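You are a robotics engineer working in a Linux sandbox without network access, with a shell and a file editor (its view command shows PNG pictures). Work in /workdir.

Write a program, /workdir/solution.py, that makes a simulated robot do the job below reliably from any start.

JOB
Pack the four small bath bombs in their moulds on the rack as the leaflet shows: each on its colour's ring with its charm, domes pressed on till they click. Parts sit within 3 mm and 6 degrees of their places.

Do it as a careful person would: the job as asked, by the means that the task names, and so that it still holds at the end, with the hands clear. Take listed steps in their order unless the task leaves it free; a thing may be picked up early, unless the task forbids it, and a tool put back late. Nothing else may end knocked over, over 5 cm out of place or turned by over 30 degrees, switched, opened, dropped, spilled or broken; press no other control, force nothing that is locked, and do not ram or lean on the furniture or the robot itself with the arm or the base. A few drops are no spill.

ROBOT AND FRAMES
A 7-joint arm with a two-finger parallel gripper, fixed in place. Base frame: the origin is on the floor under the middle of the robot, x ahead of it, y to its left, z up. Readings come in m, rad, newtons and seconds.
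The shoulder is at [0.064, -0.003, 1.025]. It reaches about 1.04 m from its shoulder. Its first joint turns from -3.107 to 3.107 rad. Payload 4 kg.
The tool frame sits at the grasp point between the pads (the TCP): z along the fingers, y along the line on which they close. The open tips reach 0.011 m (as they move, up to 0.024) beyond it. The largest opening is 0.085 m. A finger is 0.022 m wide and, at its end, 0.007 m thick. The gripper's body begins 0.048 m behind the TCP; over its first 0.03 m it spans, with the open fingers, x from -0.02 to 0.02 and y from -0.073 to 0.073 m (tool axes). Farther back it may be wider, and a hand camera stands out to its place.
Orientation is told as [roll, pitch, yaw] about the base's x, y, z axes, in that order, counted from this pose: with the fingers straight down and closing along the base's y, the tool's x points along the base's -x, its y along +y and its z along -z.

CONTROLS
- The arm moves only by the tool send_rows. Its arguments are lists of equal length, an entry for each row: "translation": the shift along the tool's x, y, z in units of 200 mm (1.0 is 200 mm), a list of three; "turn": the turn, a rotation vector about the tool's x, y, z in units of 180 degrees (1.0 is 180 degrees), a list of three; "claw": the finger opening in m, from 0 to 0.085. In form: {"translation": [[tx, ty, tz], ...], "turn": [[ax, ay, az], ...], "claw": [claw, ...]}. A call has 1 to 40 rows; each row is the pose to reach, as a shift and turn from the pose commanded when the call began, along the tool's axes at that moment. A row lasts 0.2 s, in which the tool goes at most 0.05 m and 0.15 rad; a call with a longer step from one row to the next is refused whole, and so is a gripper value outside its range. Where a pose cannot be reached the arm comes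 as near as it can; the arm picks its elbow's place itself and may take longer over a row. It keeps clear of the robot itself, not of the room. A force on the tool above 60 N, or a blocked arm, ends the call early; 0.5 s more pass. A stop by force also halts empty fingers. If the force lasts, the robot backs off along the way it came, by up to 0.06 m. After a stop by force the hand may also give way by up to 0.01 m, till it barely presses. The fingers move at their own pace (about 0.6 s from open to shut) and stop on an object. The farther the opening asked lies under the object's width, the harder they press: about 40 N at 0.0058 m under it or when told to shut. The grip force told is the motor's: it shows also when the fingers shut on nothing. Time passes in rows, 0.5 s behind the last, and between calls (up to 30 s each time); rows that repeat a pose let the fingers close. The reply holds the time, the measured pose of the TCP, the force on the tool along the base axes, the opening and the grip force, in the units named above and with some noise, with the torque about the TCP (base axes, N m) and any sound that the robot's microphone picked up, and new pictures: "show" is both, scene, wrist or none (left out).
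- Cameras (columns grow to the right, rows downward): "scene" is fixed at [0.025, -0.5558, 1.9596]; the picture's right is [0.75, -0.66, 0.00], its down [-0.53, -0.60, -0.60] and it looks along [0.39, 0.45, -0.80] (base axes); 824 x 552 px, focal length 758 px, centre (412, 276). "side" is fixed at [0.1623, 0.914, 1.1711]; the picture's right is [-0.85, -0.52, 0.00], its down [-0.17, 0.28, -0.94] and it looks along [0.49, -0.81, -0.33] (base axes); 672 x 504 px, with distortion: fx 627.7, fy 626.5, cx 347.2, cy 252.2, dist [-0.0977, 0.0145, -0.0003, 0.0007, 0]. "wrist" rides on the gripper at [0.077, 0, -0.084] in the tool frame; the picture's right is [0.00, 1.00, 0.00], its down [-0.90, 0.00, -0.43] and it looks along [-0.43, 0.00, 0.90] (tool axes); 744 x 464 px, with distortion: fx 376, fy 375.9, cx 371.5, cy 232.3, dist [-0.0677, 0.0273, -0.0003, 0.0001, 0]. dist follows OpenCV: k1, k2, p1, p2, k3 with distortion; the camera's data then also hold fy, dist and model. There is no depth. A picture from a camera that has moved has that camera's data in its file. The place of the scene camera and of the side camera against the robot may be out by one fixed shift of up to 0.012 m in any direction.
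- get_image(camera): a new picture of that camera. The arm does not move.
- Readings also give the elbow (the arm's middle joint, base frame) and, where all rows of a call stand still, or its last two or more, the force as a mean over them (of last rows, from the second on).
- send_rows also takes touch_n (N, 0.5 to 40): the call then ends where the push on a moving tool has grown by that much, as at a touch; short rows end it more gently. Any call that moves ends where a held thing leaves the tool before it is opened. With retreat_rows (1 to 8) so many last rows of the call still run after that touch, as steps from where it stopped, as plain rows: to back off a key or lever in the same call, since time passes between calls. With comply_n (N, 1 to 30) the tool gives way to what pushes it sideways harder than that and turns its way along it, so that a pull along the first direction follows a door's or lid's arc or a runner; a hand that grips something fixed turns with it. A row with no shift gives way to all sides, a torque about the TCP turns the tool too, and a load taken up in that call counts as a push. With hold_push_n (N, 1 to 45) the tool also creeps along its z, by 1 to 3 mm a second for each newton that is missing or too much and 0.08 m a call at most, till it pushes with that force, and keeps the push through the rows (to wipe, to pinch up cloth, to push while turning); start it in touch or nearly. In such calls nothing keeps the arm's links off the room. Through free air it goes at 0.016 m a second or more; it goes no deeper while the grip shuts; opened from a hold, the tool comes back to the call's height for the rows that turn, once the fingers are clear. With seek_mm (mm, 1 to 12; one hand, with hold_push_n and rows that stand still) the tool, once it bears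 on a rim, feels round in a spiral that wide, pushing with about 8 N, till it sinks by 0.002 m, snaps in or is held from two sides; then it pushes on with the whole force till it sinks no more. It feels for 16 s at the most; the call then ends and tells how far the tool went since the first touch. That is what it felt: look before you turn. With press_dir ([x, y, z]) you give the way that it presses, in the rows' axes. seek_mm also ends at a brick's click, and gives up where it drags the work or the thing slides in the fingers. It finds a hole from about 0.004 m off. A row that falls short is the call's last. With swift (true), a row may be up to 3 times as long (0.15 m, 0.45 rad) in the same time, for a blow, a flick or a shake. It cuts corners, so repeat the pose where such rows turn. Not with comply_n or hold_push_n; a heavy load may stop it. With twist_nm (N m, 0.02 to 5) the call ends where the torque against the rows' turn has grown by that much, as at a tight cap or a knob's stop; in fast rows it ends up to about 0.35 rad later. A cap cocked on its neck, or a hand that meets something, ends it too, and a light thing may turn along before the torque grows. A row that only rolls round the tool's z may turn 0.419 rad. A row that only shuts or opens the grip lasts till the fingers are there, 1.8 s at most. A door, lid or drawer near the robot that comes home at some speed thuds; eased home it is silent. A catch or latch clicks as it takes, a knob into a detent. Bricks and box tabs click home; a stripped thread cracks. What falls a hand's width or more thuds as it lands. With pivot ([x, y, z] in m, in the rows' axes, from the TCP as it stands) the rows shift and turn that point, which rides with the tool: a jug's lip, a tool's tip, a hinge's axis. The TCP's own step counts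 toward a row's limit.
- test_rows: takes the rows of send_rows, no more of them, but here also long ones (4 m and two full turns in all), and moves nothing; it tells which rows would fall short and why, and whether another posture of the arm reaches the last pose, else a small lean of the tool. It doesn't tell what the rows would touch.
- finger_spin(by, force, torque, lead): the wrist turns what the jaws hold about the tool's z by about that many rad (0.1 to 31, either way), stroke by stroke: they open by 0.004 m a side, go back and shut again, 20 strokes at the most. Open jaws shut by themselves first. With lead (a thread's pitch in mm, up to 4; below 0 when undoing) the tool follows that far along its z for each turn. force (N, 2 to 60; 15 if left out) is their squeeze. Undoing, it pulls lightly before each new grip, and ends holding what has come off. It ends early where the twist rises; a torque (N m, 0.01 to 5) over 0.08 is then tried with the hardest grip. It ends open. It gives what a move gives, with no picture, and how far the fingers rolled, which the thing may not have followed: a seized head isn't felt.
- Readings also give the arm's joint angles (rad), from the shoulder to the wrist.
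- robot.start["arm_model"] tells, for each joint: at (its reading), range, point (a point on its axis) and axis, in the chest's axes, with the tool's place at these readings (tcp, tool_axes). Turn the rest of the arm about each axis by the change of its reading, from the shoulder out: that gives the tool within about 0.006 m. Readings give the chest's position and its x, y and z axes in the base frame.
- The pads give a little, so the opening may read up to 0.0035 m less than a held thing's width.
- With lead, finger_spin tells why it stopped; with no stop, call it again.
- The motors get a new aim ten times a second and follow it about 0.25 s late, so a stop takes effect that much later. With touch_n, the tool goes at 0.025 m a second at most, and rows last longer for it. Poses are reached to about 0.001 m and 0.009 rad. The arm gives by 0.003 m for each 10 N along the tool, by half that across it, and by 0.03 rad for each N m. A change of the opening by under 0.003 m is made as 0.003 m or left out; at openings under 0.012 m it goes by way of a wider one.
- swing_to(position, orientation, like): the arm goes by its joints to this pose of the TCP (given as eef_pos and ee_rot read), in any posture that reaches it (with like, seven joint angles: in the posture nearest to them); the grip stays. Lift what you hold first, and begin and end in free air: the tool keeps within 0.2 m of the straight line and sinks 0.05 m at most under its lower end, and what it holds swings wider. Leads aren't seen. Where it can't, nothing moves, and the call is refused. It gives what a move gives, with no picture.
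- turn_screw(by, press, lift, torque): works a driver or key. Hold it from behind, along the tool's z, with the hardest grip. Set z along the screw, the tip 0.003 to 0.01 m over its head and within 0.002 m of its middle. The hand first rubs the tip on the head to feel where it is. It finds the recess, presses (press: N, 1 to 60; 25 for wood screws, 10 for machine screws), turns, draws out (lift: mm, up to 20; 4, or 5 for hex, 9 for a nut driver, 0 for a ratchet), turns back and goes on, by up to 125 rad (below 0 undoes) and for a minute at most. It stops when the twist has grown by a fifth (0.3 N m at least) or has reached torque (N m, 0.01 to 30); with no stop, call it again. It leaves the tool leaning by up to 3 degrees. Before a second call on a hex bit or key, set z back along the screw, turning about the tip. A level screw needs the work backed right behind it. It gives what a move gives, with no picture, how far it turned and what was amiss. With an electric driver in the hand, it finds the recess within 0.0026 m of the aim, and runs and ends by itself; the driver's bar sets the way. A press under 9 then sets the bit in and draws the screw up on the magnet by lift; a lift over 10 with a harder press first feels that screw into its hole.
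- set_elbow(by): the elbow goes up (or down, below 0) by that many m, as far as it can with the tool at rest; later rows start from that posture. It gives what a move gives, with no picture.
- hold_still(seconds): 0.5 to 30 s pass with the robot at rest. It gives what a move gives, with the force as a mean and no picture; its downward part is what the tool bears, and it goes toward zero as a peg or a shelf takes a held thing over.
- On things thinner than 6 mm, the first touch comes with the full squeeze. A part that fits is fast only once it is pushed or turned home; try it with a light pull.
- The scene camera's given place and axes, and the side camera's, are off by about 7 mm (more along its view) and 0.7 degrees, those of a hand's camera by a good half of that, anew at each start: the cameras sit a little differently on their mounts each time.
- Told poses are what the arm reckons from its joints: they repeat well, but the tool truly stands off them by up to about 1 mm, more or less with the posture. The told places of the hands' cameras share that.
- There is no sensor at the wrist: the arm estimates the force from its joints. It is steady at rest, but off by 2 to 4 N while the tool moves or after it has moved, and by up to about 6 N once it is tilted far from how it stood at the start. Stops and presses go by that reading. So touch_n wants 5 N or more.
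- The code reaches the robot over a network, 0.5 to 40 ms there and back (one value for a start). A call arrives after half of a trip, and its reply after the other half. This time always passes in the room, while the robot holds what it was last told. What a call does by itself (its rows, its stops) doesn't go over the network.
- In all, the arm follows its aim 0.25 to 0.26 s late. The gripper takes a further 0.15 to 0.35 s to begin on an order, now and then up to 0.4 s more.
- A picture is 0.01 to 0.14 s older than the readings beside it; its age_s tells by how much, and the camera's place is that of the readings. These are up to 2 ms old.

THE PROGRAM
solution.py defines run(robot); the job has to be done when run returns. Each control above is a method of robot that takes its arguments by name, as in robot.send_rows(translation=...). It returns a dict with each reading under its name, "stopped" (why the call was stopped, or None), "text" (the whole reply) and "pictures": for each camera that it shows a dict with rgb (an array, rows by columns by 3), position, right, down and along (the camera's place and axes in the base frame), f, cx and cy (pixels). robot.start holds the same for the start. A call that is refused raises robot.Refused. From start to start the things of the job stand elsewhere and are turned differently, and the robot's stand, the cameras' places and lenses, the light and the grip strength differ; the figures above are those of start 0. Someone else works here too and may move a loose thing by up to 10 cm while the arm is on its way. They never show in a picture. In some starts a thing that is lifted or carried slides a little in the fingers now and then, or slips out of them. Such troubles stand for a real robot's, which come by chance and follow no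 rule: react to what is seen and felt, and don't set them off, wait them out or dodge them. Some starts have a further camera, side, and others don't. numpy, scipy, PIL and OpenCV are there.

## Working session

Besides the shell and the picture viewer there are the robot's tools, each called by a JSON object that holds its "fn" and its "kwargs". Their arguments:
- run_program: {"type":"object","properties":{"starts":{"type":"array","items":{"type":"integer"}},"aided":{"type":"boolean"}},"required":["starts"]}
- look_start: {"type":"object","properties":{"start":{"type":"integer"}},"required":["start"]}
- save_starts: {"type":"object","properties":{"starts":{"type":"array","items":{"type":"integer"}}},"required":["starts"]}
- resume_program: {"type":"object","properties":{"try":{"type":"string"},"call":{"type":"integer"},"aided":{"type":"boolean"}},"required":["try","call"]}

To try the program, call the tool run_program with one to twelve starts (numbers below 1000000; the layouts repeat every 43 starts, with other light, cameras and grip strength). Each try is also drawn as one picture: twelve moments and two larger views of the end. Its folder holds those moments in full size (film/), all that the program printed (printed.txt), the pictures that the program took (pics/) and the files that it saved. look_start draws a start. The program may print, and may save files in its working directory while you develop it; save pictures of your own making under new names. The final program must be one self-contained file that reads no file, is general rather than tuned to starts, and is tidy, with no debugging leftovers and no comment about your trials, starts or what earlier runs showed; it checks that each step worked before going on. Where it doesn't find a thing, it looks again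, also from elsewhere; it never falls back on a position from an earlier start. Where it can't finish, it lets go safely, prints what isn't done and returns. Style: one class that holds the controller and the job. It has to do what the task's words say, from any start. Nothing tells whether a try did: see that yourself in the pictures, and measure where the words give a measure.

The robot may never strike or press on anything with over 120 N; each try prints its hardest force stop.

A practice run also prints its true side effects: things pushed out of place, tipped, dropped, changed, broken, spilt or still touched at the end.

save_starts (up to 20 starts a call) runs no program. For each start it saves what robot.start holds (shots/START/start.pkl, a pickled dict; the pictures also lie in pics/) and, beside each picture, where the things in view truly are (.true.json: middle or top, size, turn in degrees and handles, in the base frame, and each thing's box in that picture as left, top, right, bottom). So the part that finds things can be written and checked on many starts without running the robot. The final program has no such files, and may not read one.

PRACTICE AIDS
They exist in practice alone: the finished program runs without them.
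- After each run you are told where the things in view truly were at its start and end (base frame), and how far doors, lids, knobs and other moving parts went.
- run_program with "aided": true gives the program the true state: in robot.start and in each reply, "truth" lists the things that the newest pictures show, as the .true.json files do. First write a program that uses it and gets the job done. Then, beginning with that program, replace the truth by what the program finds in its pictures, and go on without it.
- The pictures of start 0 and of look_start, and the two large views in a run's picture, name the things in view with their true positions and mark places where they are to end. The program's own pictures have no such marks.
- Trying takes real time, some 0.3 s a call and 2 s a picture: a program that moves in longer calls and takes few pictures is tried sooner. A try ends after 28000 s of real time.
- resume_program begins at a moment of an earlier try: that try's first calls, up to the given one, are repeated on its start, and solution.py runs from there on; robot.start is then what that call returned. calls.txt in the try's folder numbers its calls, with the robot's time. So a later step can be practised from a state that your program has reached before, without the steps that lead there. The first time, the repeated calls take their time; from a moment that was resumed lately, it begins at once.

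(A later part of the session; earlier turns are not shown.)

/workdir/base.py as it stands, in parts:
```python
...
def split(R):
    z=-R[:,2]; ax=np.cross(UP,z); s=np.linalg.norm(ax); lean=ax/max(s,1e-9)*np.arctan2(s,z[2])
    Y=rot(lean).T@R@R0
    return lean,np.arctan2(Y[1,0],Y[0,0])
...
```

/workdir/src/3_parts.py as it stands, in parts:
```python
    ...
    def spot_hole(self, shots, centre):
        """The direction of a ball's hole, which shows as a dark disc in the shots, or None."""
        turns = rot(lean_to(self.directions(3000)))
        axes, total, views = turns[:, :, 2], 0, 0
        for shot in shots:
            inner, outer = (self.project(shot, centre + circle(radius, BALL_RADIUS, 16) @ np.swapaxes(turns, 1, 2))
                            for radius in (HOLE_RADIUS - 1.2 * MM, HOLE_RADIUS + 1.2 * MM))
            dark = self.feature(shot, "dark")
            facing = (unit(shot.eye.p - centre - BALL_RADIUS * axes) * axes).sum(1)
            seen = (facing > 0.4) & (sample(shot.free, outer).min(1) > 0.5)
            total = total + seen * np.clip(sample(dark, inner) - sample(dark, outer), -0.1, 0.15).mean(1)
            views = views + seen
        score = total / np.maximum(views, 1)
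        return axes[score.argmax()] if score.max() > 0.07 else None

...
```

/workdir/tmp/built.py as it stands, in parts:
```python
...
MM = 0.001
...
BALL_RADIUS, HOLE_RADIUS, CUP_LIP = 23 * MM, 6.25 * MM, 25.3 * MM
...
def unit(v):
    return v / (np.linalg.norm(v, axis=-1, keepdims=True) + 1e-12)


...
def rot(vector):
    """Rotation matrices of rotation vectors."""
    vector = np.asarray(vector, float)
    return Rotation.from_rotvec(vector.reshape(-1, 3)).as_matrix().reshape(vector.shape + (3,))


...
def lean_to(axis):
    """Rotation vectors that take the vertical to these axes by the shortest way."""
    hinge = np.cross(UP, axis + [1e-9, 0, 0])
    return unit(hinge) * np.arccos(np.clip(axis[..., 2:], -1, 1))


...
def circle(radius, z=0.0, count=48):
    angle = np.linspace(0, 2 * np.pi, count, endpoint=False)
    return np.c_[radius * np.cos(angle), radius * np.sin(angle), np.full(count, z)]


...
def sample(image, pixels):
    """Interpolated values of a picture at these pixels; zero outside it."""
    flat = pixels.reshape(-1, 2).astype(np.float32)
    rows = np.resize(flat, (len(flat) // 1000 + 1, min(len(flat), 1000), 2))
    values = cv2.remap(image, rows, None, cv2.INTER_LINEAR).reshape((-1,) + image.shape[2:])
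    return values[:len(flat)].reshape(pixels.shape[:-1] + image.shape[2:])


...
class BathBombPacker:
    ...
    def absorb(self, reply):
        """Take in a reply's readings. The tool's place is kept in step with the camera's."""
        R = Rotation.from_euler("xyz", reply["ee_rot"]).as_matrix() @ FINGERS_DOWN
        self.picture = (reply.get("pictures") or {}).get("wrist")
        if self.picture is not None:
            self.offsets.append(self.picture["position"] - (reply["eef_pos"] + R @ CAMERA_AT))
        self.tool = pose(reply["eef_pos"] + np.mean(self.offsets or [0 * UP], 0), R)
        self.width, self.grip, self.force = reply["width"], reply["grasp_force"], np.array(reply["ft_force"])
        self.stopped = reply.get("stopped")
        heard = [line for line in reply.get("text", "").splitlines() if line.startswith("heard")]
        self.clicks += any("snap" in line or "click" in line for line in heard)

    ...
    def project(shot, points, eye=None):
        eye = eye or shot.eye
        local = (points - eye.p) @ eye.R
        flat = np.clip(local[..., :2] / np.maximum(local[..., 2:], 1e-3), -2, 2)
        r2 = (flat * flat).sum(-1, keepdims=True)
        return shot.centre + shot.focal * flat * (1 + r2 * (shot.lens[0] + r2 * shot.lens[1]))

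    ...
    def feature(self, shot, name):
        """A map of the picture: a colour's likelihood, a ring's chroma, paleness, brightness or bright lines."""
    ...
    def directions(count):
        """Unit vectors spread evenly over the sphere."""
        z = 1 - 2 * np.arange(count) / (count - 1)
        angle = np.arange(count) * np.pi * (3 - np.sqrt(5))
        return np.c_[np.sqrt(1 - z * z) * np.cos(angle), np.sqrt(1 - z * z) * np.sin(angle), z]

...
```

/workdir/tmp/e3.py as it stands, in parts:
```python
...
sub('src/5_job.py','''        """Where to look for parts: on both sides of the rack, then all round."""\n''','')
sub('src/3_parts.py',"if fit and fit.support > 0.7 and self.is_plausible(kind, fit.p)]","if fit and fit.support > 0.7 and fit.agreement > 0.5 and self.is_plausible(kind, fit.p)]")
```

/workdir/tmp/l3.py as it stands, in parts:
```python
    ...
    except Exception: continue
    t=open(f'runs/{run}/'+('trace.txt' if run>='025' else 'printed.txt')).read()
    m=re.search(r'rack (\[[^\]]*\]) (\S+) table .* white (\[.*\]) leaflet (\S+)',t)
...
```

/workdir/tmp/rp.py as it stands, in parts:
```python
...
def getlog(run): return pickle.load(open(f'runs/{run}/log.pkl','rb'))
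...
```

View /workdir/tmp/a.png

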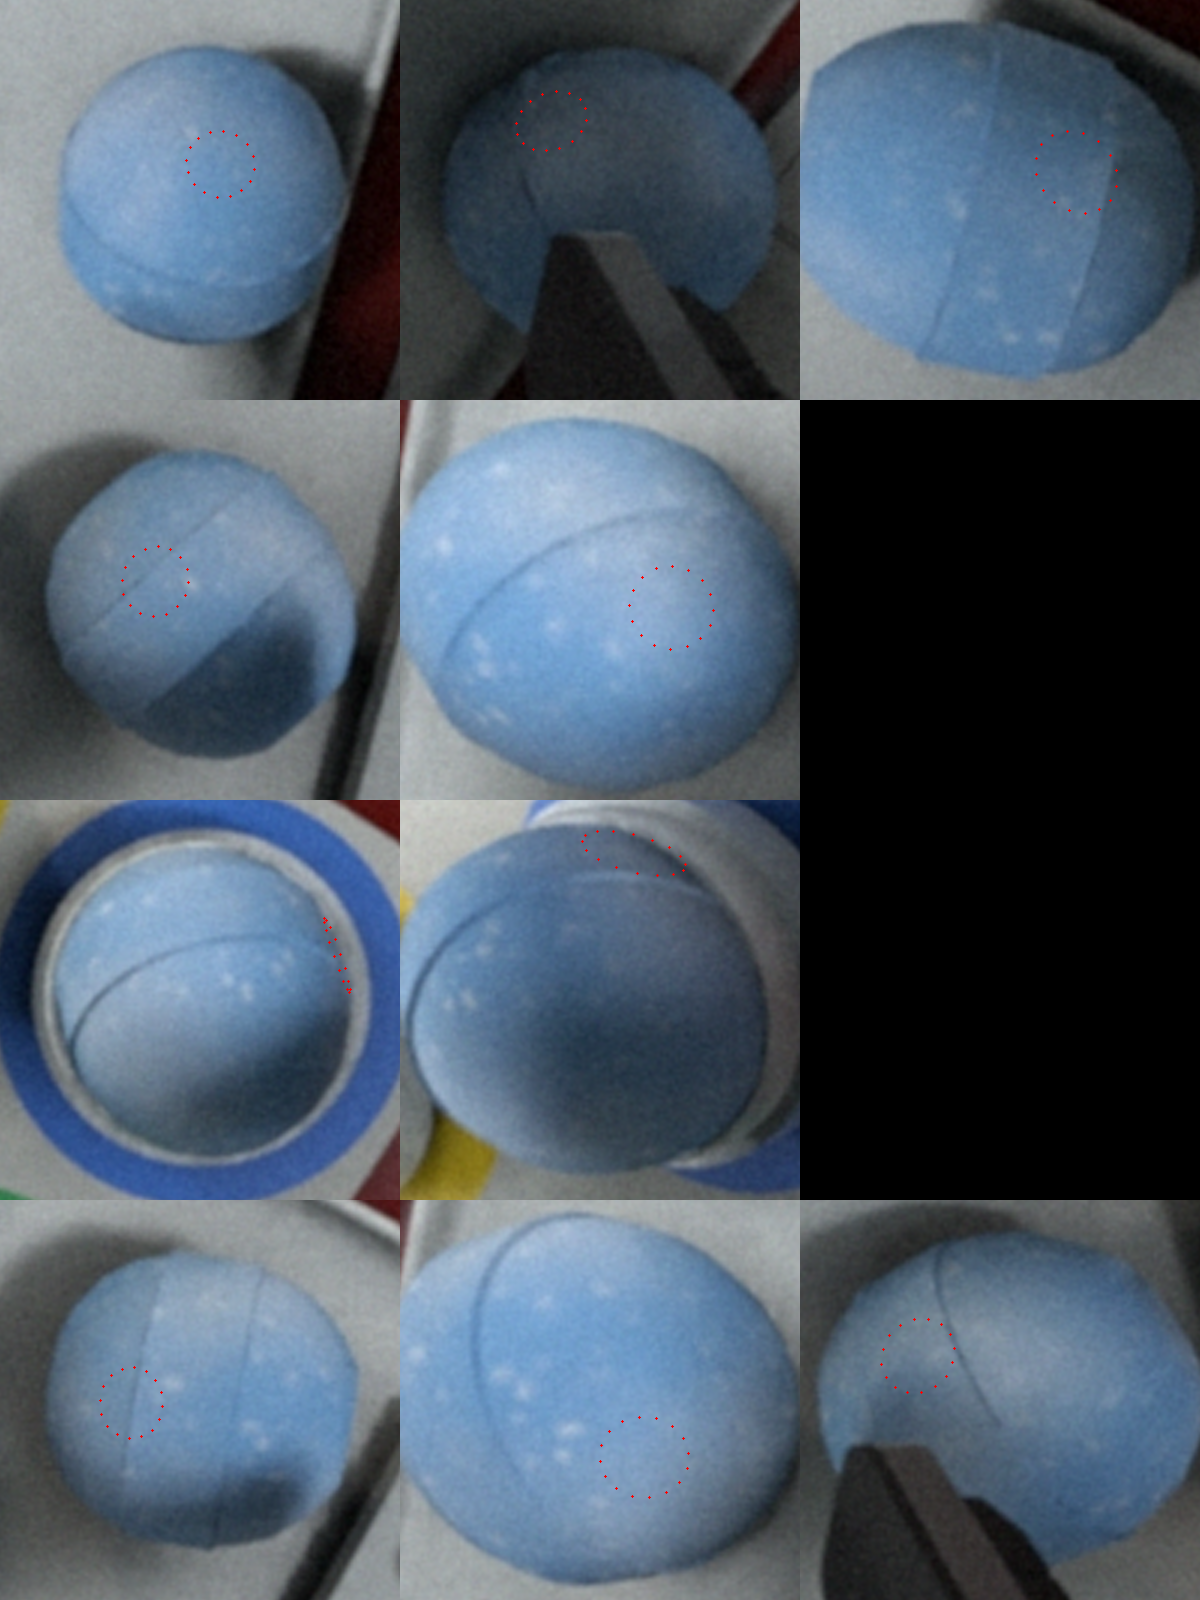

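```bash
cd /workdir; cat > tmp/l5.py <<'EOF'
from tmp.t11 import *
import glob,re,sys
def hole(b,shots,centre,least):
    turns = rot(lean_to(b.directions(3000)))
    axes, total, views = turns[:, :, 2], 0, 0
    F=[]
    for shot in shots:
        inner, outer = (b.project(shot, centre + circle(radius, BALL_RADIUS, 16) @ np.swapaxes(turns, 1, 2)) for radius in (HOLE_RADIUS - 1.2 * MM, HOLE_RADIUS + 1.2 * MM))
        dark = b.feature(shot, "dark")
        facing = (unit(shot.eye.p - centre - BALL_RADIUS * axes) * axes).sum(1)
        seen = (facing > least) & (sample(shot.free, outer).min(1) > 0.5)
        total = total + seen * np.clip(sample(dark, inner) - sample(dark, outer), -0.1, 0.15).mean(1)
        views = views + seen; F.append(facing*seen)
    score = total / np.maximum(views, 1); k=score.argmax()
    return score[k],np.degrees(np.arccos(axes[k,2])),np.max(F,0)[k],views[k]
T=[]
for run in [r.split('/')[-1] for g in sys.argv[1:] for r in sorted(glob.glob('runs/'+g))]:
    try: t=open(f'runs/{run}/'+('trace.txt' if run>='025' else 'printed.txt')).read(); L=getlog(run)
    except Exception: continue
    for m in re.finditer(r'^ *(\d+) +\d+ +inspect True (\d) (\w+ ball) (\[[^\]]*\]) t([\d.]+) \| err \[[^\]]*\] t(\d+)',t,re.M):
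        k,n=int(m[1]),int(m[2]); ks=[j for j in range(k,k-12,-1) if 'wrist' in (L[j][2].get('pictures') or {})][:n]
        b,S=at(run,ks); c=np.array(eval(m[4]))/1e3; r=hole(b,S,c,.4); r2=hole(b,S,c,.55)
        if int(m[6])>15 or r[0]<.1: print(run,k,m[3],'truth',m[6],'got',m[5],np.round(r,3),np.round(r2,3))
        else: T.append(r[0])
print(len(T),np.percentile(T,[0,1,5,25,50]))
EOF
time python -m tmp.l5 '01[3-9]_*' '02[0-5]_*'
```

```text
020_start20 119 blue ball truth 97 got 90.9 [8.3000e-02 8.6884e+01 4.1500e-01 1.0000e+00] [6.5000e-02 8.0538e+01 5.8400e-01 1.0000e+00]
020_start24 118 green ball truth 97 got 155.5 [6.2000e-02 8.4432e+01 4.2100e-01 1.0000e+00] [2.6000e-02 2.9546e+01 8.7600e-01 3.0000e+00]
020_start24 128 green ball truth 90 got 106.8 [8.4000e-02 9.8301e+01 4.1900e-01 1.0000e+00] [1.6000e-02 3.4451e+01 9.7100e-01 2.0000e+00]
020_start24 139 green ball truth 168 got 86.3 [ 0.076 67.472  0.435  1.   ] [5.1000e-02 6.4629e+01 5.7000e-01 1.0000e+00]
020_start24 145 green ball truth 168 got 97.3 [6.4000e-02 8.6157e+01 4.0100e-01 1.0000e+00] [1.9000e-02 6.4078e+01 7.3900e-01 1.0000e+00]
020_start24 151 green ball truth 168 got 177.7 [5.6000e-02 5.8813e+01 4.0500e-01 1.0000e+00] [1.9000e-02 7.7189e+01 5.5300e-01 1.0000e+00]
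020_start24 162 green ball truth 180 got 89.7 [7.5000e-02 8.6157e+01 4.1300e-01 1.0000e+00] [4.9000e-02 5.7418e+01 5.5100e-01 1.0000e+00]
020_start24 172 green ball truth 180 got 70.6 [ 0.065 60.671  0.418  1.   ] [4.1000e-02 5.1936e+01 5.7100e-01 1.0000e+00]
020_start24 185 green ball truth 131 got 102.0 [7.80000e-02 1.02068e+02 4.33000e-01 1.00000e+00] [3.8000e-02 9.4379e+01 5.5800e-01 1.0000e+00]
020_start24 195 green ball truth 83 got 67.4 [ 0.09  61.587  0.405  1.   ] [ 0.062 50.861  0.575  1.   ]
020_start24 197 green ball truth 83 got 66.5 [ 0.068 56.093  0.438  1.   ] [3.2000e-02 5.2082e+01 5.5500e-01 1.0000e+00]
020_start24 199 green ball truth 83 got 63.7 [ 0.076 56.093  0.44   1.   ] [3.0000e-02 4.9165e+01 5.5100e-01 1.0000e+00]
020_start24 210 green ball truth 53 got 52.1 [ 0.143 51.596  0.596  2.   ] [ 0.143 51.596  0.596  2.   ]
025_start121 124 blue ball truth 126 got 170.1 [4.0000e-02 4.7217e+01 8.3300e-01 2.0000e+00] [4.2000e-02 5.0564e+01 8.2700e-01 1.0000e+00]
025_start121 134 blue ball truth 97 got 53.2 [ 0.075 50.217  0.465  1.   ] [ 0.069 35.121  0.691  1.   ]
025_start121 146 blue ball truth 127 got 89.6 [8.7000e-02 9.0287e+01 4.0400e-01 1.0000e+00] [ 0.083 42.048  0.951  2.   ]
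025_start121 157 blue ball truth 97 got 154.6 [ 0.061 37.508  0.913  2.   ] [ 0.063 49.568  0.57   1.   ]
025_start121 167 blue ball truth 57 got 55.4 [ 0.124 53.33   0.49   2.   ] [ 0.092 52.323  0.558  1.   ]
437 [0.10891745 0.13882581 0.14728985 0.15000001 0.15000001]
real	0m52.117s
user	0m50.712s
sys	0m1.153s
```

```bash
cd /workdir; python - <<'EOF'
from tmp.ed import sub
sub('src/3_parts.py', "if score.max() > 0.07 else None", "if score.max() > 0.1 else None")
EOF
python -m tmp.mk dbg; python -m tmp.smoke 025_start117 40 | tail -5; rm -f trace.txt log.pkl
```

```text
1743 lines

EVENTS
  5    12   home
packed 0 calls 8 pics 5 time 21.9
```

```bash
cd /workdir; python -m tmp.smoke 025_start127 100 | tail -5; rm -f trace.txt log.pkl
```

```text
EVENTS
 88   262   home
packed 5 calls 91 pics 47 time 267.4
```

{"fn": "run_program", "kwargs": {"starts": [119,107,109,112,91,99,88,101], "aided": true}}

```text
start 119: the program ran to its end; ended at 930 s after 337 calls; force stops 0; side effects: none; picture: runs/026_start119/film.png
truly, at the start (base frame, m): mould rack middle [0.705, 0.05, 0.749], turned -90.0 degrees; mould cup middle [0.619, -0.11, 0.758], turned -90.0 degrees; small pink bath ball middle [0.661, 0.273, 0.767], turned -90.0 degrees; red heart charm middle [0.574, 0.432, 0.759], turned -125.0 degrees; mould cup middle [0.594, -0.188, 0.758], turned 160.0 degrees; small yellow bath ball middle [0.661, 0.421, 0.767], turned -90.0 degrees; purple flower charm middle [0.595, 0.276, 0.756], turned -90.0 degrees; mould cup middle [0.619, -0.284, 0.758], turned -90.0 degrees; small green bath ball middle [0.661, 0.199, 0.767], turned -90.0 degrees; orange star charm middle [0.662, 0.526, 0.748], turned 133.0 degrees; mould cup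 middle [0.619, -0.371, 0.758], turned -90.0 degrees; small blue bath ball middle [0.661, 0.347, 0.767], turned -90.0 degrees; teal fish charm middle [0.577, 0.221, 0.755], turned 144.0 degrees; mould dome middle [0.705, -0.11, 0.769], turned -90.0 degrees; mould dome middle [0.705, -0.197, 0.769], turned -90.0 degrees; mould dome middle [0.705, -0.284, 0.769], turned -90.0 degrees
truly, at the end (base frame, m): mould rack middle [0.705, 0.05, 0.749], turned -90.0 degrees; mould cup middle [0.749, 0.093, 0.765], turned -179.0 degrees; small pink bath ball middle [0.748, 0.094, 0.782], turned 46.0 degrees; red heart charm middle [0.748, 0.094, 0.806], turned -90.0 degrees; mould cup middle [0.749, 0.007, 0.765], turned 71.0 degrees; small yellow bath ball middle [0.749, 0.008, 0.782], turned 166.0 degrees; purple flower charm middle [0.749, 0.009, 0.806], turned -149.0 degrees; mould cup middle [0.663, 0.092, 0.765], turned -178.0 degrees; small green bath ball middle [0.663, 0.092, 0.782], turned 104.0 degrees; orange star charm middle [0.663, 0.093, 0.806], turned 54.0 degrees; mould cup middle [0.662, 0.007, 0.765], turned -174.0 degrees; small blue bath ball middle [0.661, 0.008, 0.782], turned 29.0 degrees; teal fish charm middle [0.661, 0.007, 0.806], turned -91.0 degrees; mould dome middle [0.749, 0.093, 0.797], turned -41.0 degrees; mould dome middle [0.749, 0.007, 0.797], turned -135.0 degrees; mould dome middle [0.663, 0.092, 0.797], turned 90.0 degrees
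All four bath bombs are packed.
EVENTS
 29    97   fallen None none cpu 5.9
 42   140   fallen None none cpu 5.9
 52   171   set down False [-0.5,-0.2,4.3]
105   320   rack True [-0.6,-3.2,0.0]
112   336   misplacement green ball 0.97 [2.4,-1.7,-0.5] 1.9
114   344   at grasp False [-3.5,1.6,-0.2] support=0.77 sure=1.00 n0 green ball [666.2,88.7,780.6] t1.9 | err 
115   346   ! pick failed green ball
117   354   misplacement green ball 1.59 [4.2,-1.9,-1.6] 2.5
117   354   ! no plan green ball
119   360   misplacement green ball 1.52 [4.2,-0.8,-2.0] 5.9
119   360   ! no plan green ball
119   360 !! FAILED ball green
125   375   ! stopped stopped in row 4: the held thing left the tool; the commanded pose is 
125   375   ! lost blue ball [664.3,344.2,867.5]
packed 16 calls 338 pics 168 time 929.8

start 107: the program ran to its end; ended at 767 s after 276 calls; force stops 0; side effects: none; picture: runs/026_start107/film.png
truly, at the start (base frame, m): mould rack middle [0.667, -0.052, 0.749], turned -89.0 degrees; mould cup middle [0.569, -0.21, 0.758], turned -90.0 degrees; small pink bath ball middle [0.606, 0.184, 0.767], turned -89.0 degrees; red heart charm middle [0.554, 0.358, 0.755], turned -156.0 degrees; mould cup middle [0.569, -0.297, 0.758], turned -90.0 degrees; small yellow bath ball middle [0.603, 0.332, 0.767], turned -89.0 degrees; purple flower charm middle [0.54, 0.186, 0.756], turned -89.0 degrees; mould cup middle [0.569, -0.384, 0.758], turned -90.0 degrees; small green bath ball middle [0.607, 0.11, 0.767], turned -89.0 degrees; orange star charm middle [0.52, 0.324, 0.755], turned -169.0 degrees; mould cup middle [0.569, -0.471, 0.758], turned -90.0 degrees; small blue bath ball middle [0.604, 0.258, 0.767], turned -89.0 degrees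; teal fish charm middle [0.523, 0.136, 0.755], turned 40.0 degrees; mould dome middle [0.655, -0.21, 0.769], turned -90.0 degrees; mould dome middle [0.655, -0.297, 0.769], turned -90.0 degrees; mould dome middle [0.655, -0.384, 0.769], turned -90.0 degrees
truly, at the end (base frame, m): mould rack middle [0.667, -0.052, 0.749], turned -89.0 degrees; mould cup middle [0.711, -0.094, 0.765], turned -148.0 degrees; small pink bath ball middle [0.709, -0.008, 0.782], turned 33.0 degrees; red heart charm middle [0.709, -0.009, 0.806], turned -92.0 degrees; mould cup middle [0.71, -0.008, 0.765], turned -149.0 degrees; small yellow bath ball middle [0.711, -0.094, 0.782], turned 107.0 degrees; purple flower charm middle [0.712, -0.094, 0.806], turned -88.0 degrees; mould cup middle [0.625, -0.096, 0.765], turned 176.0 degrees; small green bath ball middle [0.625, -0.009, 0.782], turned 108.0 degrees; orange star charm middle [0.626, -0.009, 0.806], turned -15.0 degrees; mould cup middle [0.624, -0.01, 0.765], turned -179.0 degrees; small blue bath ball middle [0.625, -0.095, 0.782], turned 32.0 degrees; teal fish charm middle [0.626, -0.096, 0.806], turned -89.0 degrees; mould dome middle [0.711, -0.094, 0.797], turned 140.0 degrees; mould dome middle [0.71, -0.008, 0.797], turned 106.0 degrees; mould dome middle [0.625, -0.096, 0.797], turned -119.0 degrees
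All four bath bombs are packed.
EVENTS
137   403 stock [578.7,220.3,739.4] tray [578.5,221.0,749.4]
140   413   plan cost 42.0 w 16.0 spare 14.0 lean 4->45 seated False lift 6.0 cpu 0.5
197   574   misplacement heart 0.71 [0.9,-1.1,-1.1] 5.2
packed 16 calls 277 pics 121 time 767.4

start 109: the program ran to its end; ended at 797 s after 268 calls; force stops 0; side effects: none; picture: runs/026_start109/film.png
truly, at the start (base frame, m): mould rack middle [0.536, -0.047, 0.749], turned -89.0 degrees; mould cup middle [0.469, -0.21, 0.758], turned -90.0 degrees; small pink bath ball middle [0.506, 0.171, 0.767], turned -89.0 degrees; red heart charm middle [0.438, 0.241, 0.756], turned -89.0 degrees; mould cup middle [0.469, -0.297, 0.758], turned -90.0 degrees; small yellow bath ball middle [0.503, 0.319, 0.767], turned -89.0 degrees; purple flower charm middle [0.44, 0.173, 0.756], turned -89.0 degrees; mould cup middle [0.467, -0.408, 0.758], turned 7.0 degrees; small green bath ball middle [0.507, 0.097, 0.767], turned -89.0 degrees; orange star charm middle [0.427, 0.345, 0.753], turned 170.0 degrees; mould cup middle [0.447, -0.493, 0.758], turned -155.0 degrees; small blue bath ball middle [0.504, 0.245, 0.767], turned -89.0 degrees; teal fish charm middle [0.424, 0.079, 0.754], turned -21.0 degrees; mould dome middle [0.555, -0.21, 0.769], turned -90.0 degrees; mould dome middle [0.555, -0.297, 0.769], turned -90.0 degrees; mould dome middle [0.555, -0.384, 0.769], turned -90.0 degrees
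truly, at the end (base frame, m): mould rack middle [0.536, -0.047, 0.749], turned -89.0 degrees; mould cup middle [0.58, -0.09, 0.765], turned 180.0 degrees; small pink bath ball middle [0.579, -0.003, 0.782], turned 107.0 degrees; red heart charm middle [0.579, -0.003, 0.806], turned -87.0 degrees; mould cup middle [0.579, -0.003, 0.765], turned -179.0 degrees; small yellow bath ball middle [0.579, -0.091, 0.782], turned 106.0 degrees; purple flower charm middle [0.58, -0.09, 0.806], turned -90.0 degrees; mould cup middle [0.494, -0.09, 0.765], turned -8.0 degrees; small green bath ball middle [0.493, -0.005, 0.782], turned -163.0 degrees; orange star charm middle [0.492, -0.004, 0.806], turned 53.0 degrees; mould cup middle [0.493, -0.005, 0.765], turned -140.0 degrees; small blue bath ball middle [0.495, -0.09, 0.782], turned -58.0 degrees; teal fish charm middle [0.495, -0.09, 0.806], turned -88.0 degrees; mould dome middle [0.58, -0.09, 0.797], turned -74.0 degrees; mould dome middle [0.494, -0.09, 0.797], turned 149.0 degrees; mould dome middle [0.579, -0.003, 0.797], turned 166.0 degrees
All four bath bombs are packed.
EVENTS
 56   174   home
170   543 stock [478.8,208.9,739.7] tray [478.1,209.0,749.7]
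206   638   fallen None none cpu 5.4
206   638   inspect False 2 dome [556.0,-295.6,769.0] t2.3 | err [1.0,88.4,-0.0] t0 none
208   649 stock [556.0,-295.6,739.7] tray [478.1,209.0,749.7]
packed 16 calls 269 pics 120 time 796.5

start 112: the program ran to its end; ended at 933 s after 336 calls; force stops 0; side effects: none; picture: runs/026_start112/film.png
truly, at the start (base frame, m): mould rack middle [0.705, 0.0, 0.749], turned -90.0 degrees; mould cup middle [0.626, -0.156, 0.758], turned -90.0 degrees; small pink bath ball middle [0.654, 0.223, 0.767], turned -90.0 degrees; red heart charm middle [0.587, 0.294, 0.756], turned -90.0 degrees; mould cup middle [0.626, -0.243, 0.758], turned -90.0 degrees; small yellow bath ball middle [0.653, 0.371, 0.767], turned -90.0 degrees; purple flower charm middle [0.597, 0.409, 0.759], turned -9.0 degrees; mould cup middle [0.626, -0.33, 0.758], turned -90.0 degrees; small green bath ball middle [0.655, 0.149, 0.767], turned -90.0 degrees; orange star charm middle [0.589, 0.362, 0.756], turned -90.0 degrees; mould cup middle [0.609, -0.411, 0.758], turned -112.0 degrees; small blue bath ball middle [0.654, 0.297, 0.767], turned -90.0 degrees; teal fish charm middle [0.623, 0.227, 0.752], turned -85.0 degrees; mould dome middle [0.712, -0.156, 0.769], turned -90.0 degrees; mould dome middle [0.712, -0.243, 0.769], turned -90.0 degrees; mould dome middle [0.712, -0.33, 0.769], turned -90.0 degrees
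truly, at the end (base frame, m): mould rack middle [0.705, 0.0, 0.749], turned -90.0 degrees; mould cup middle [0.749, 0.043, 0.765], turned 180.0 degrees; small pink bath ball middle [0.75, 0.042, 0.782], turned 31.0 degrees; red heart charm middle [0.75, 0.043, 0.806], turned -89.0 degrees; mould cup middle [0.749, -0.043, 0.765], turned -180.0 degrees; small yellow bath ball middle [0.749, -0.044, 0.782], turned 30.0 degrees; purple flower charm middle [0.749, -0.044, 0.806], turned -29.0 degrees; mould cup middle [0.663, 0.043, 0.765], turned 179.0 degrees; small green bath ball middle [0.663, 0.044, 0.782], turned 30.0 degrees; orange star charm middle [0.665, 0.044, 0.806], turned -91.0 degrees; mould cup middle [0.663, -0.043, 0.765], turned 158.0 degrees; small blue bath ball middle [0.662, -0.043, 0.782], turned 30.0 degrees; teal fish charm middle [0.663, -0.043, 0.806], turned -90.0 degrees; mould dome middle [0.749, 0.043, 0.797], turned 90.0 degrees; mould dome middle [0.749, -0.043, 0.797], turned -60.0 degrees; mould dome middle [0.663, 0.043, 0.797], turned 105.0 degrees
All four bath bombs are packed.
EVENTS
120   352   misplacement green ball 0.71 [-0.2,-1.0,2.5] 3.3
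166   478   plan cost 31.0 w 25.3 spare 14.0 lean 9->38 seated False lift 0 cpu 0.5
170   489   ! stopped stopped in row 3: the held thing left the tool; the commanded pose is 
170   489   ! lost fish [628.0,225.5,795.3]
173   499   plan cost 30.8 w 25.3 spare 14.0 lean 14->30 seated False lift 0 cpu 0.5
184   529   plan cost 30.3 w 25.3 spare 14.0 lean 17->30 seated False lift 0 cpu 0.8
195   557   plan cost 30.3 w 25.3 spare 14.0 lean 16->30 seated False lift 0 cpu 0.8
208   586   plan cost 30.3 w 25.3 spare 14.0 lean 17->30 seated False lift 0 cpu 1.0
212   596   ! stopped stopped in row 4: the held thing left the tool; the commanded pose is 
212   596   ! lost fish [652.4,151.8,796.8]
215   607   inspect False 3 fish [657.1,147.9,769.2] t0.0 y0 | err [8.1,-38.1,17.2] t90 y-146 none
217   613 stock [657.1,147.9,739.2] tray [628.1,261.2,749.2]
224   637   ! stopped stopped in row 24: the held thing left the tool; the commanded pose is
224   637   ! lost fish [596.9,24.3,844.6]
packed 16 calls 337 pics 157 time 933.0

start 91: the program ran to its end; ended at 802 s after 288 calls; force stops 0; side effects: none; picture: runs/026_start91/film.png
truly, at the start (base frame, m): mould rack middle [0.605, 0.05, 0.749], turned -90.0 degrees; mould cup middle [0.519, -0.11, 0.758], turned -90.0 degrees; small pink bath ball middle [0.543, 0.276, 0.767], turned -92.0 degrees; red heart charm middle [0.516, 0.508, 0.748], turned 0.0 degrees; mould cup middle [0.519, -0.197, 0.758], turned -90.0 degrees; small yellow bath ball middle [0.548, 0.424, 0.767], turned -92.0 degrees; purple flower charm middle [0.477, 0.282, 0.756], turned -92.0 degrees; mould cup middle [0.519, -0.284, 0.758], turned -90.0 degrees; small green bath ball middle [0.54, 0.202, 0.767], turned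 -92.0 degrees; orange star charm middle [0.483, 0.418, 0.756], turned -92.0 degrees; mould cup middle [0.519, -0.371, 0.758], turned -90.0 degrees; small blue bath ball middle [0.546, 0.35, 0.767], turned -92.0 degrees; teal fish charm middle [0.472, 0.182, 0.755], turned 111.0 degrees; mould dome middle [0.605, -0.11, 0.769], turned -90.0 degrees; mould dome middle [0.605, -0.197, 0.769], turned -90.0 degrees; mould dome middle [0.605, -0.284, 0.769], turned -90.0 degrees
truly, at the end (base frame, m): mould rack middle [0.605, 0.05, 0.749], turned -90.0 degrees; mould cup middle [0.649, 0.007, 0.765], turned 151.0 degrees; small pink bath ball middle [0.649, 0.093, 0.782], turned 28.0 degrees; red heart charm middle [0.65, 0.093, 0.806], turned -90.0 degrees; mould cup middle [0.649, 0.093, 0.765], turned 180.0 degrees; small yellow bath ball middle [0.649, 0.007, 0.782], turned 144.0 degrees; purple flower charm middle [0.649, 0.007, 0.806], turned -30.0 degrees; mould cup middle [0.563, 0.007, 0.765], turned -180.0 degrees; small green bath ball middle [0.563, 0.093, 0.782], turned 104.0 degrees; orange star charm middle [0.562, 0.093, 0.806], turned 127.0 degrees; mould cup middle [0.563, 0.092, 0.765], turned -180.0 degrees; small blue bath ball middle [0.563, 0.006, 0.782], turned -152.0 degrees; teal fish charm middle [0.563, 0.007, 0.806], turned -92.0 degrees; mould dome middle [0.649, 0.007, 0.797], turned 105.0 degrees; mould dome middle [0.649, 0.093, 0.797], turned 0.0 degrees; mould dome middle [0.563, 0.007, 0.797], turned 30.0 degrees
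All four bath bombs are packed.
EVENTS
142   423   plan cost 53.2 w 22.4 spare 14.0 lean 55->45 seated False lift 0 cpu 1.4
166   492   misplacement heart 22.03 [0.1,1.4,0.6] 132.2
205   605   misplacement heart 1.01 [1.2,0.8,-0.2] 9.3
packed 16 calls 289 pics 125 time 802.2

start 99: the program ran to its end; ended at 804 s after 277 calls; force stops 0; side effects: none; picture: runs/026_start99/film.png
truly, at the start (base frame, m): mould rack middle [0.604, -0.094, 0.749], turned -90.0 degrees; mould cup middle [0.532, -0.25, 0.758], turned -92.0 degrees; small pink bath ball middle [0.561, 0.123, 0.767], turned -90.0 degrees; red heart charm middle [0.493, 0.359, 0.748], turned -6.0 degrees; mould cup middle [0.528, -0.337, 0.758], turned -92.0 degrees; small yellow bath ball middle [0.561, 0.271, 0.767], turned -90.0 degrees; purple flower charm middle [0.475, 0.178, 0.759], turned -54.0 degrees; mould cup middle [0.525, -0.424, 0.758], turned -92.0 degrees; small green bath ball middle [0.561, 0.049, 0.767], turned -90.0 degrees; orange star charm middle [0.496, 0.262, 0.756], turned -90.0 degrees; mould cup middle [0.497, -0.51, 0.758], turned -15.0 degrees; small blue bath ball middle [0.561, 0.197, 0.767], turned -90.0 degrees; teal fish charm middle [0.495, 0.058, 0.756], turned -90.0 degrees; mould dome middle [0.61, -0.246, 0.769], turned -102.0 degrees; mould dome middle [0.614, -0.341, 0.769], turned -92.0 degrees; mould dome middle [0.611, -0.428, 0.769], turned -92.0 degrees
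truly, at the end (base frame, m): mould rack middle [0.604, -0.094, 0.749], turned -90.0 degrees; mould cup middle [0.647, -0.137, 0.765], turned 177.0 degrees; small pink bath ball middle [0.647, -0.051, 0.782], turned 31.0 degrees; red heart charm middle [0.647, -0.051, 0.806], turned -86.0 degrees; mould cup middle [0.647, -0.052, 0.765], turned 163.0 degrees; small yellow bath ball middle [0.648, -0.138, 0.782], turned 105.0 degrees; purple flower charm middle [0.648, -0.138, 0.806], turned -29.0 degrees; mould cup middle [0.562, -0.137, 0.765], turned 178.0 degrees; small green bath ball middle [0.562, -0.051, 0.782], turned 0.0 degrees; orange star charm middle [0.563, -0.052, 0.806], turned -160.0 degrees; mould cup middle [0.562, -0.051, 0.765], turned -105.0 degrees; small blue bath ball middle [0.562, -0.137, 0.782], turned 106.0 degrees; teal fish charm middle [0.562, -0.137, 0.806], turned -90.0 degrees; mould dome middle [0.647, -0.137, 0.797], turned 64.0 degrees; mould dome middle [0.647, -0.052, 0.797], turned -107.0 degrees; mould dome middle [0.562, -0.137, 0.797], turned 118.0 degrees
All four bath bombs are packed.
EVENTS
136   414   plan cost 51.6 w 22.4 spare 14.0 lean 52->45 seated False lift 0 cpu 2.0
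149   462   at grasp False None none heart [558.3,57.6,772.7] t87.8 y-91 | err [5.3,2.6,15.7] t90 y-179
150   464   ! pick failed heart
157   489   rack False [0.0,0.0,0.0]
159   500   rack False [0.0,0.0,0.0]
197   605   misplacement heart 1.06 [0.5,1.0,-0.8] 8.8
packed 16 calls 278 pics 127 time 804.4

start 88: the program ran to its end; ended at 741 s after 273 calls; force stops 0; side effects: none; picture: runs/026_start88/film.png
truly, at the start (base frame, m): mould rack middle [0.728, -0.005, 0.749], turned 180.0 degrees; mould cup middle [0.619, -0.16, 0.758], turned -90.0 degrees; small pink bath ball middle [0.661, 0.223, 0.767], turned -90.0 degrees; red heart charm middle [0.577, 0.293, 0.755], turned -136.0 degrees; mould cup middle [0.619, -0.247, 0.758], turned -90.0 degrees; small yellow bath ball middle [0.661, 0.371, 0.767], turned -90.0 degrees; purple flower charm middle [0.595, 0.226, 0.756], turned -90.0 degrees; mould cup middle [0.619, -0.334, 0.758], turned -90.0 degrees; small green bath ball middle [0.661, 0.149, 0.767], turned -90.0 degrees; orange star charm middle [0.596, 0.362, 0.756], turned -90.0 degrees; mould cup middle [0.619, -0.421, 0.758], turned -90.0 degrees; small blue bath ball middle [0.661, 0.297, 0.767], turned -90.0 degrees; teal fish charm middle [0.595, 0.158, 0.756], turned -90.0 degrees; mould dome middle [0.705, -0.16, 0.769], turned -90.0 degrees; mould dome middle [0.705, -0.247, 0.769], turned -90.0 degrees; mould dome middle [0.705, -0.334, 0.769], turned -90.0 degrees
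truly, at the end (base frame, m): mould rack middle [0.728, -0.005, 0.749], turned 180.0 degrees; mould cup middle [0.772, 0.038, 0.765], turned 89.0 degrees; small pink bath ball middle [0.771, -0.049, 0.782], turned 45.0 degrees; red heart charm middle [0.771, -0.048, 0.806], turned -180.0 degrees; mould cup middle [0.772, -0.049, 0.765], turned -165.0 degrees; small yellow bath ball middle [0.685, -0.049, 0.782], turned 14.0 degrees; purple flower charm middle [0.686, -0.048, 0.806], turned -121.0 degrees; mould cup middle [0.686, 0.038, 0.765], turned 89.0 degrees; small green bath ball middle [0.772, 0.037, 0.782], turned 75.0 degrees; orange star charm middle [0.771, 0.038, 0.806], turned 37.0 degrees; mould cup middle [0.686, -0.048, 0.765], turned 57.0 degrees; small blue bath ball middle [0.686, 0.038, 0.782], turned 15.0 degrees; teal fish charm middle [0.686, 0.038, 0.806], turned -179.0 degrees; mould dome middle [0.772, -0.049, 0.797], turned -90.0 degrees; mould dome middle [0.772, 0.038, 0.797], turned 0.0 degrees; mould dome middle [0.686, -0.048, 0.797], turned 0.0 degrees
All four bath bombs are packed.
EVENTS
121   370   misplacement blue ball 0.84 [-0.4,0.5,-0.3] 5.1
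128   395   at grasp False None none star [595.4,363.0,754.8] t2.1 y55 | err [-0.6,1.0,-1.2] t0 y-90
129   397   ! pick failed star
134   414   at grasp False None none star [595.6,362.5,754.8] t2.1 y54 | err [-0.4,0.5,-1.2] t0 y-90
135   416   ! pick failed star
packed 16 calls 274 pics 124 time 741.4

start 101: the program ran to its end; ended at 960 s after 351 calls; force stops 0; side effects: none; picture: runs/026_start101/film.png
truly, at the start (base frame, m): mould rack middle [0.667, -0.003, 0.749], turned -94.0 degrees; mould cup middle [0.569, -0.16, 0.758], turned -90.0 degrees; small pink bath ball middle [0.611, 0.223, 0.767], turned -90.0 degrees; red heart charm middle [0.526, 0.285, 0.759], turned -38.0 degrees; mould cup middle [0.569, -0.247, 0.758], turned -90.0 degrees; small yellow bath ball middle [0.611, 0.371, 0.767], turned -90.0 degrees; purple flower charm middle [0.545, 0.226, 0.756], turned -90.0 degrees; mould cup middle [0.569, -0.334, 0.758], turned -90.0 degrees; small green bath ball middle [0.611, 0.149, 0.767], turned -90.0 degrees; orange star charm middle [0.546, 0.362, 0.756], turned -90.0 degrees; mould cup middle [0.569, -0.421, 0.758], turned -90.0 degrees; small blue bath ball middle [0.611, 0.297, 0.767], turned -90.0 degrees; teal fish charm middle [0.56, 0.124, 0.752], turned -163.0 degrees; mould dome middle [0.655, -0.16, 0.769], turned -90.0 degrees; mould dome middle [0.655, -0.247, 0.769], turned -90.0 degrees; mould dome middle [0.643, -0.336, 0.769], turned 1.0 degrees
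truly, at the end (base frame, m): mould rack middle [0.667, -0.003, 0.749], turned -94.0 degrees; mould cup middle [0.713, 0.036, 0.765], turned 175.0 degrees; small pink bath ball middle [0.714, 0.037, 0.782], turned 147.0 degrees; red heart charm middle [0.714, 0.036, 0.806], turned -93.0 degrees; mould cup middle [0.708, -0.05, 0.765], turned 176.0 degrees; small yellow bath ball middle [0.707, -0.05, 0.782], turned 101.0 degrees; purple flower charm middle [0.708, -0.05, 0.806], turned 145.0 degrees; mould cup middle [0.628, 0.042, 0.765], turned 176.0 degrees; small green bath ball middle [0.628, 0.043, 0.782], turned -168.0 degrees; orange star charm middle [0.629, 0.041, 0.806], turned -165.0 degrees; mould cup middle [0.622, -0.043, 0.765], turned 176.0 degrees; small blue bath ball middle [0.622, -0.043, 0.782], turned 26.0 degrees; teal fish charm middle [0.622, -0.043, 0.806], turned -94.0 degrees; mould dome middle [0.713, 0.036, 0.797], turned 86.0 degrees; mould dome middle [0.708, -0.05, 0.797], turned -140.0 degrees; mould dome middle [0.628, 0.042, 0.797], turned 27.0 degrees
All four bath bombs are packed.
EVENTS
126   364   misplacement pink ball 2.05 [1.4,4.4,-5.4] 9.0
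172   500   misplacement star 2.13 [1.3,0.7,-0.2] 12.9
186   538   plan cost 35.7 w 25.3 spare 7.0 lean 38->8 seated False lift 0 cpu 1.0
197   567   plan cost 32.0 w 25.3 spare 14.0 lean 22->23 seated False lift 0 cpu 0.8
211   609   ! stopped stopped in row 1: the held thing left the tool; the commanded pose is 
213   611   ! pick failed fish
218   628   at grasp False [-4.1,-1.3,0.2] misfit=0.58 support=0.90 lead=1.00 sure=1.00 n1 fish [598.7,159.9,7
219   630   ! pick failed fish
222   639   plan cost 30.0 w 25.3 spare 14.0 lean 32->16 seated False lift 0 cpu 1.1
235   672   plan cost 30.0 w 25.3 spare 14.0 lean 22->23 seated False lift 0 cpu 0.8
259   736   misplacement fish 11.65 [-0.1,0.5,-0.9] 69.9
271   768   misplacement heart 1.26 [0.4,-0.5,-0.2] 11.3
packed 16 calls 352 pics 154 time 960.4
```

```bash
cd /workdir; head -60 runs/026_start119/trace.txt | grep -v "guarded\|claw" | cut -c1-170; grep "inspect\|rack True" runs/026_start119/trace.txt | sed -n 8,34p | cut -c1-150
```

```text
  0     0   home
  5    12   rack True [-0.5,-1.6,0.0]
  6    15   rack True [-4.6,-5.8,0.0]
  7    20   rack True [-10.7,9.9,0.0]
  8    24   rack True [13.3,7.9,0.0]
  8    24   mount 3 1.0 [-0.7,-3.4,-7.9,0.3,1.5,8.4]
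  9    28   rack True [-1.3,1.8,-0.0]
 11    32   feel 0.6 [0.1,0.0,0.6] lean 0 [1.  0.5 2.6]
 11    32   mount 3 1.0 [-0.6,-3.1,-8.3,0.7,1.1,9.0]
 12    34 rack [707.1,50.6,757.1] -90.5 table 739.1 mount [-0.6,-3.1,-8.3,0.7,1.1,9.0] white [216. 189. 168.] leaflet [760.3,252.4,790.9]
 14    44 stock [652.1,-249.4,739.1] tray None
 14    44       cup [621.3,-285.7,759.9] t7.8 | err [2.3,-1.7,1.9] t0
 14    44       cup [597.2,-190.4,759.4] t2.0 | err [3.2,-2.4,1.4] t0
 14    44       cup [620.2,-370.9,760.0] t2.1 | err [1.2,0.1,2.0] t0
 14    44       dome [706.1,-372.5,772.2] t4.8 | err [1.1,-88.5,3.2] t0
 14    44       dome [705.1,-284.2,771.5] t2.8 | err [0.1,-0.2,2.5] t0
 14    44       dome [708.1,-198.9,770.9] t5.6 | err [3.1,-1.9,1.9] t0
 14    44       cup [622.7,-111.3,758.8] t6.6 | err [3.7,-1.3,0.8] t0
 14    44       dome [712.8,-108.7,765.7] t1.2 | err [7.8,1.3,-3.3] t0
 16    55 stock [627.1,340.6,739.1] tray [635.9,310.4,749.1]
 16    55       yellow ball [664.0,421.4,764.9] t0.5 | err [3.0,0.4,-2.1] t0
 16    55       blue ball [663.4,346.6,765.3] t1.8 | err [2.4,-0.4,-1.7] t0
 16    55       pink ball [662.3,273.1,764.0] t1.7 | err [1.3,0.1,-3.0] t0
 16    55       green ball [662.0,198.8,764.3] t0.5 | err [1.0,-0.2,-2.7] t0
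 16    55       fish [576.7,222.0,760.9] t168.2 y68 | err [-0.3,1.0,5.9] t9 y144
 16    55       flower [595.7,277.6,753.8] t11.5 y-151 | err [0.7,1.6,-2.2] t0 y-90
 16    55       star [667.4,528.6,745.5] t6.2 y-12 | err [5.4,2.6,-2.5] t0 y133
 16    55       heart [577.2,432.9,757.1] t12.5 y-127 | err [3.2,0.9,-1.9] t13 y-125
 16    55 BRING cup pink
 18    66   inspect True 2 cup [620.8,-110.2,757.8] t0.7 | err [1.8,-0.2,-0.2] t0 support=0.93 agreement=0.86 sure=1.00 n0
 18    66   plan cost 0.4 w 57.0 spare 14.0 lean 7->7 seated True lift 0.0 cpu 0.2
 20    71   at grasp True [1.9,-1.1,-0.5] support=0.95 agreement=0.94 sure=1.00 n0 cup [620.8,-110.2,757.8] t0.7 | err [1.8,-0.2,-0.2] t0
 23    82   rack True [-0.7,-2.4,-0.0]
 23    82   in hand [0.0,0.0,0.0] 0.0 support=0.54 agreement=0.54 sure=0.00 n0 cup [750.2,93.0,801.7] t0.3 | err [1.2,-1.0,-1.3] t1
 25    86   set down True [-0.0,0.4,-0.2]
 29    97   fallen None none cpu 5.9
 30   106   inspect True 3 cup [750.7,89.8,765.3] t1.3 | err [2.7,-2.2,0.3] t0 support=0.87 agreement=0.39 sure=1.00 n0
 30   106   misplacement cup 0.56 [0.9,-1.1,1.2] 1.3
 30   106 BRING cup yellow
 32   114   inspect True 2 cup [594.6,-192.6,756.7] t0.1 | err [0.6,-4.6,-1.3] t0 support=0.94 agreement=0.55 sure=1.00 n0
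 32   114   plan cost 0.1 w 57.0 spare 14.0 lean 0->0 seated True lift 0.0 cpu 0.2
 34   121   at grasp True [1.3,1.2,-0.4] support=0.81 agreement=0.81 sure=1.00 n0 cup [594.6,-192.6,756.7] t0.1 | err [0.6,-4.6,-1.3] t0
 36   127   in hand [0.0,0.0,0.0] 0.0 none cup [748.4,4.9,802.1] t0.5 | err [1.4,-1.1,-0.9] t1
 38   131   set down True [0.4,-0.1,-0.3]
 41   136   rack True [0.7,-1.0,-0.0]
 42   140   fallen None none cpu 5.9
 43   149   inspect True 3 cup [749.6,2.9,765.3] t0.3 | err [1.6,-3.1,0.3] t0 support=0.70 agreement=0.44 sure=1.00 n0
 43   149   misplacement cup 0.53 [0.5,-1.2,1.2] 0.3
 30   106   inspect True 3 cup [750.7,89.8,765.3] t1.3 | err [2.7,-2.2,0.3] t0 support=0.87 agreement=0.39 sure=1.00 n0
 32   114   inspect True 2 cup [594.6,-192.6,756.7] t0.1 | err [0.6,-4.6,-1.3] t0 support=0.94 agreement=0.55 sure=1.00 n0
 41   136   rack True [0.7,-1.0,-0.0]
 43   149   inspect True 3 cup [749.6,2.9,765.3] t0.3 | err [1.6,-3.1,0.3] t0 support=0.70 agreement=0.44 sure=1.00 n0
 45   155   inspect True 2 cup [618.8,-287.4,757.4] t4.5 | err [0.8,-3.4,-0.6] t0 support=0.98 agreement=0.66 sure=1.00 n0
 49   167   rack True [-1.3,0.4,0.0]
 58   183   rack True [0.7,-1.2,-0.0]
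 59   188   inspect True 2 cup [665.2,89.5,763.9] t0.3 | err [3.2,-3.5,-1.1] t0 support=0.82 agreement=0.51 sure=1.00 n0
 61   194   inspect True 2 cup [618.7,-373.8,758.6] t1.3 | err [0.7,-2.8,0.6] t0 support=0.96 agreement=0.83 sure=1.00 n0
 65   205   rack True [0.2,1.9,-0.0]
 71   216   rack True [0.5,-1.1,-0.0]
 72   220   inspect True 2 cup [663.5,6.0,765.7] t1.4 | err [1.5,-1.0,0.7] t0 support=0.85 agreement=0.66 sure=1.00 n0
 74   227   rack True [-0.3,1.4,-0.0]
 76   235   inspect True 2 pink ball [662.0,271.8,767.5] t1.0 | err [1.0,-1.2,0.5] t0 support=0.66 sure=1.00 n0
 80   249   rack True [-1.2,-0.1,0.0]
 85   260   rack True [0.8,-0.5,0.0]
 86   264   inspect True 2 pink ball [748.3,91.1,782.5] t1.1 | err [0.3,-1.9,0.5] t0 support=0.74 sure=1.00 n0
 88   270   inspect True 2 yellow ball [663.1,418.8,767.1] t0.6 | err [2.1,-2.2,0.1] t0 support=0.74 sure=1.00 n0
 92   284   rack True [0.9,2.2,-0.0]
 98   298   inspect True 2 yellow ball [750.1,7.7,781.9] t1.2 | err [2.1,-0.3,-0.1] t0 support=0.71 sure=1.00 n0
100   303   inspect True 2 green ball [662.4,198.8,766.5] t0.7 | err [1.4,-0.2,-0.5] t0 support=0.65 sure=1.00 n0
105   320   rack True [-0.6,-3.2,0.0]
112   336   inspect True 2 green ball [666.2,88.7,780.6] t1.9 | err [3.2,-3.3,-1.4] t0 support=0.57 sure=1.00 n0
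116   349   rack True [-0.4,0.6,0.0]
117   354   inspect True 2 green ball [667.6,89.0,779.6] t2.5 | err [4.6,-3.0,-2.4] t0 support=0.60 sure=1.00 n0
118   357   rack True [0.9,0.8,-0.0]
119   360   inspect True 2 green ball [668.6,91.0,779.1] t5.9 | err [5.6,-1.0,-2.9] t0 support=0.49 sure=1.00 n0
```

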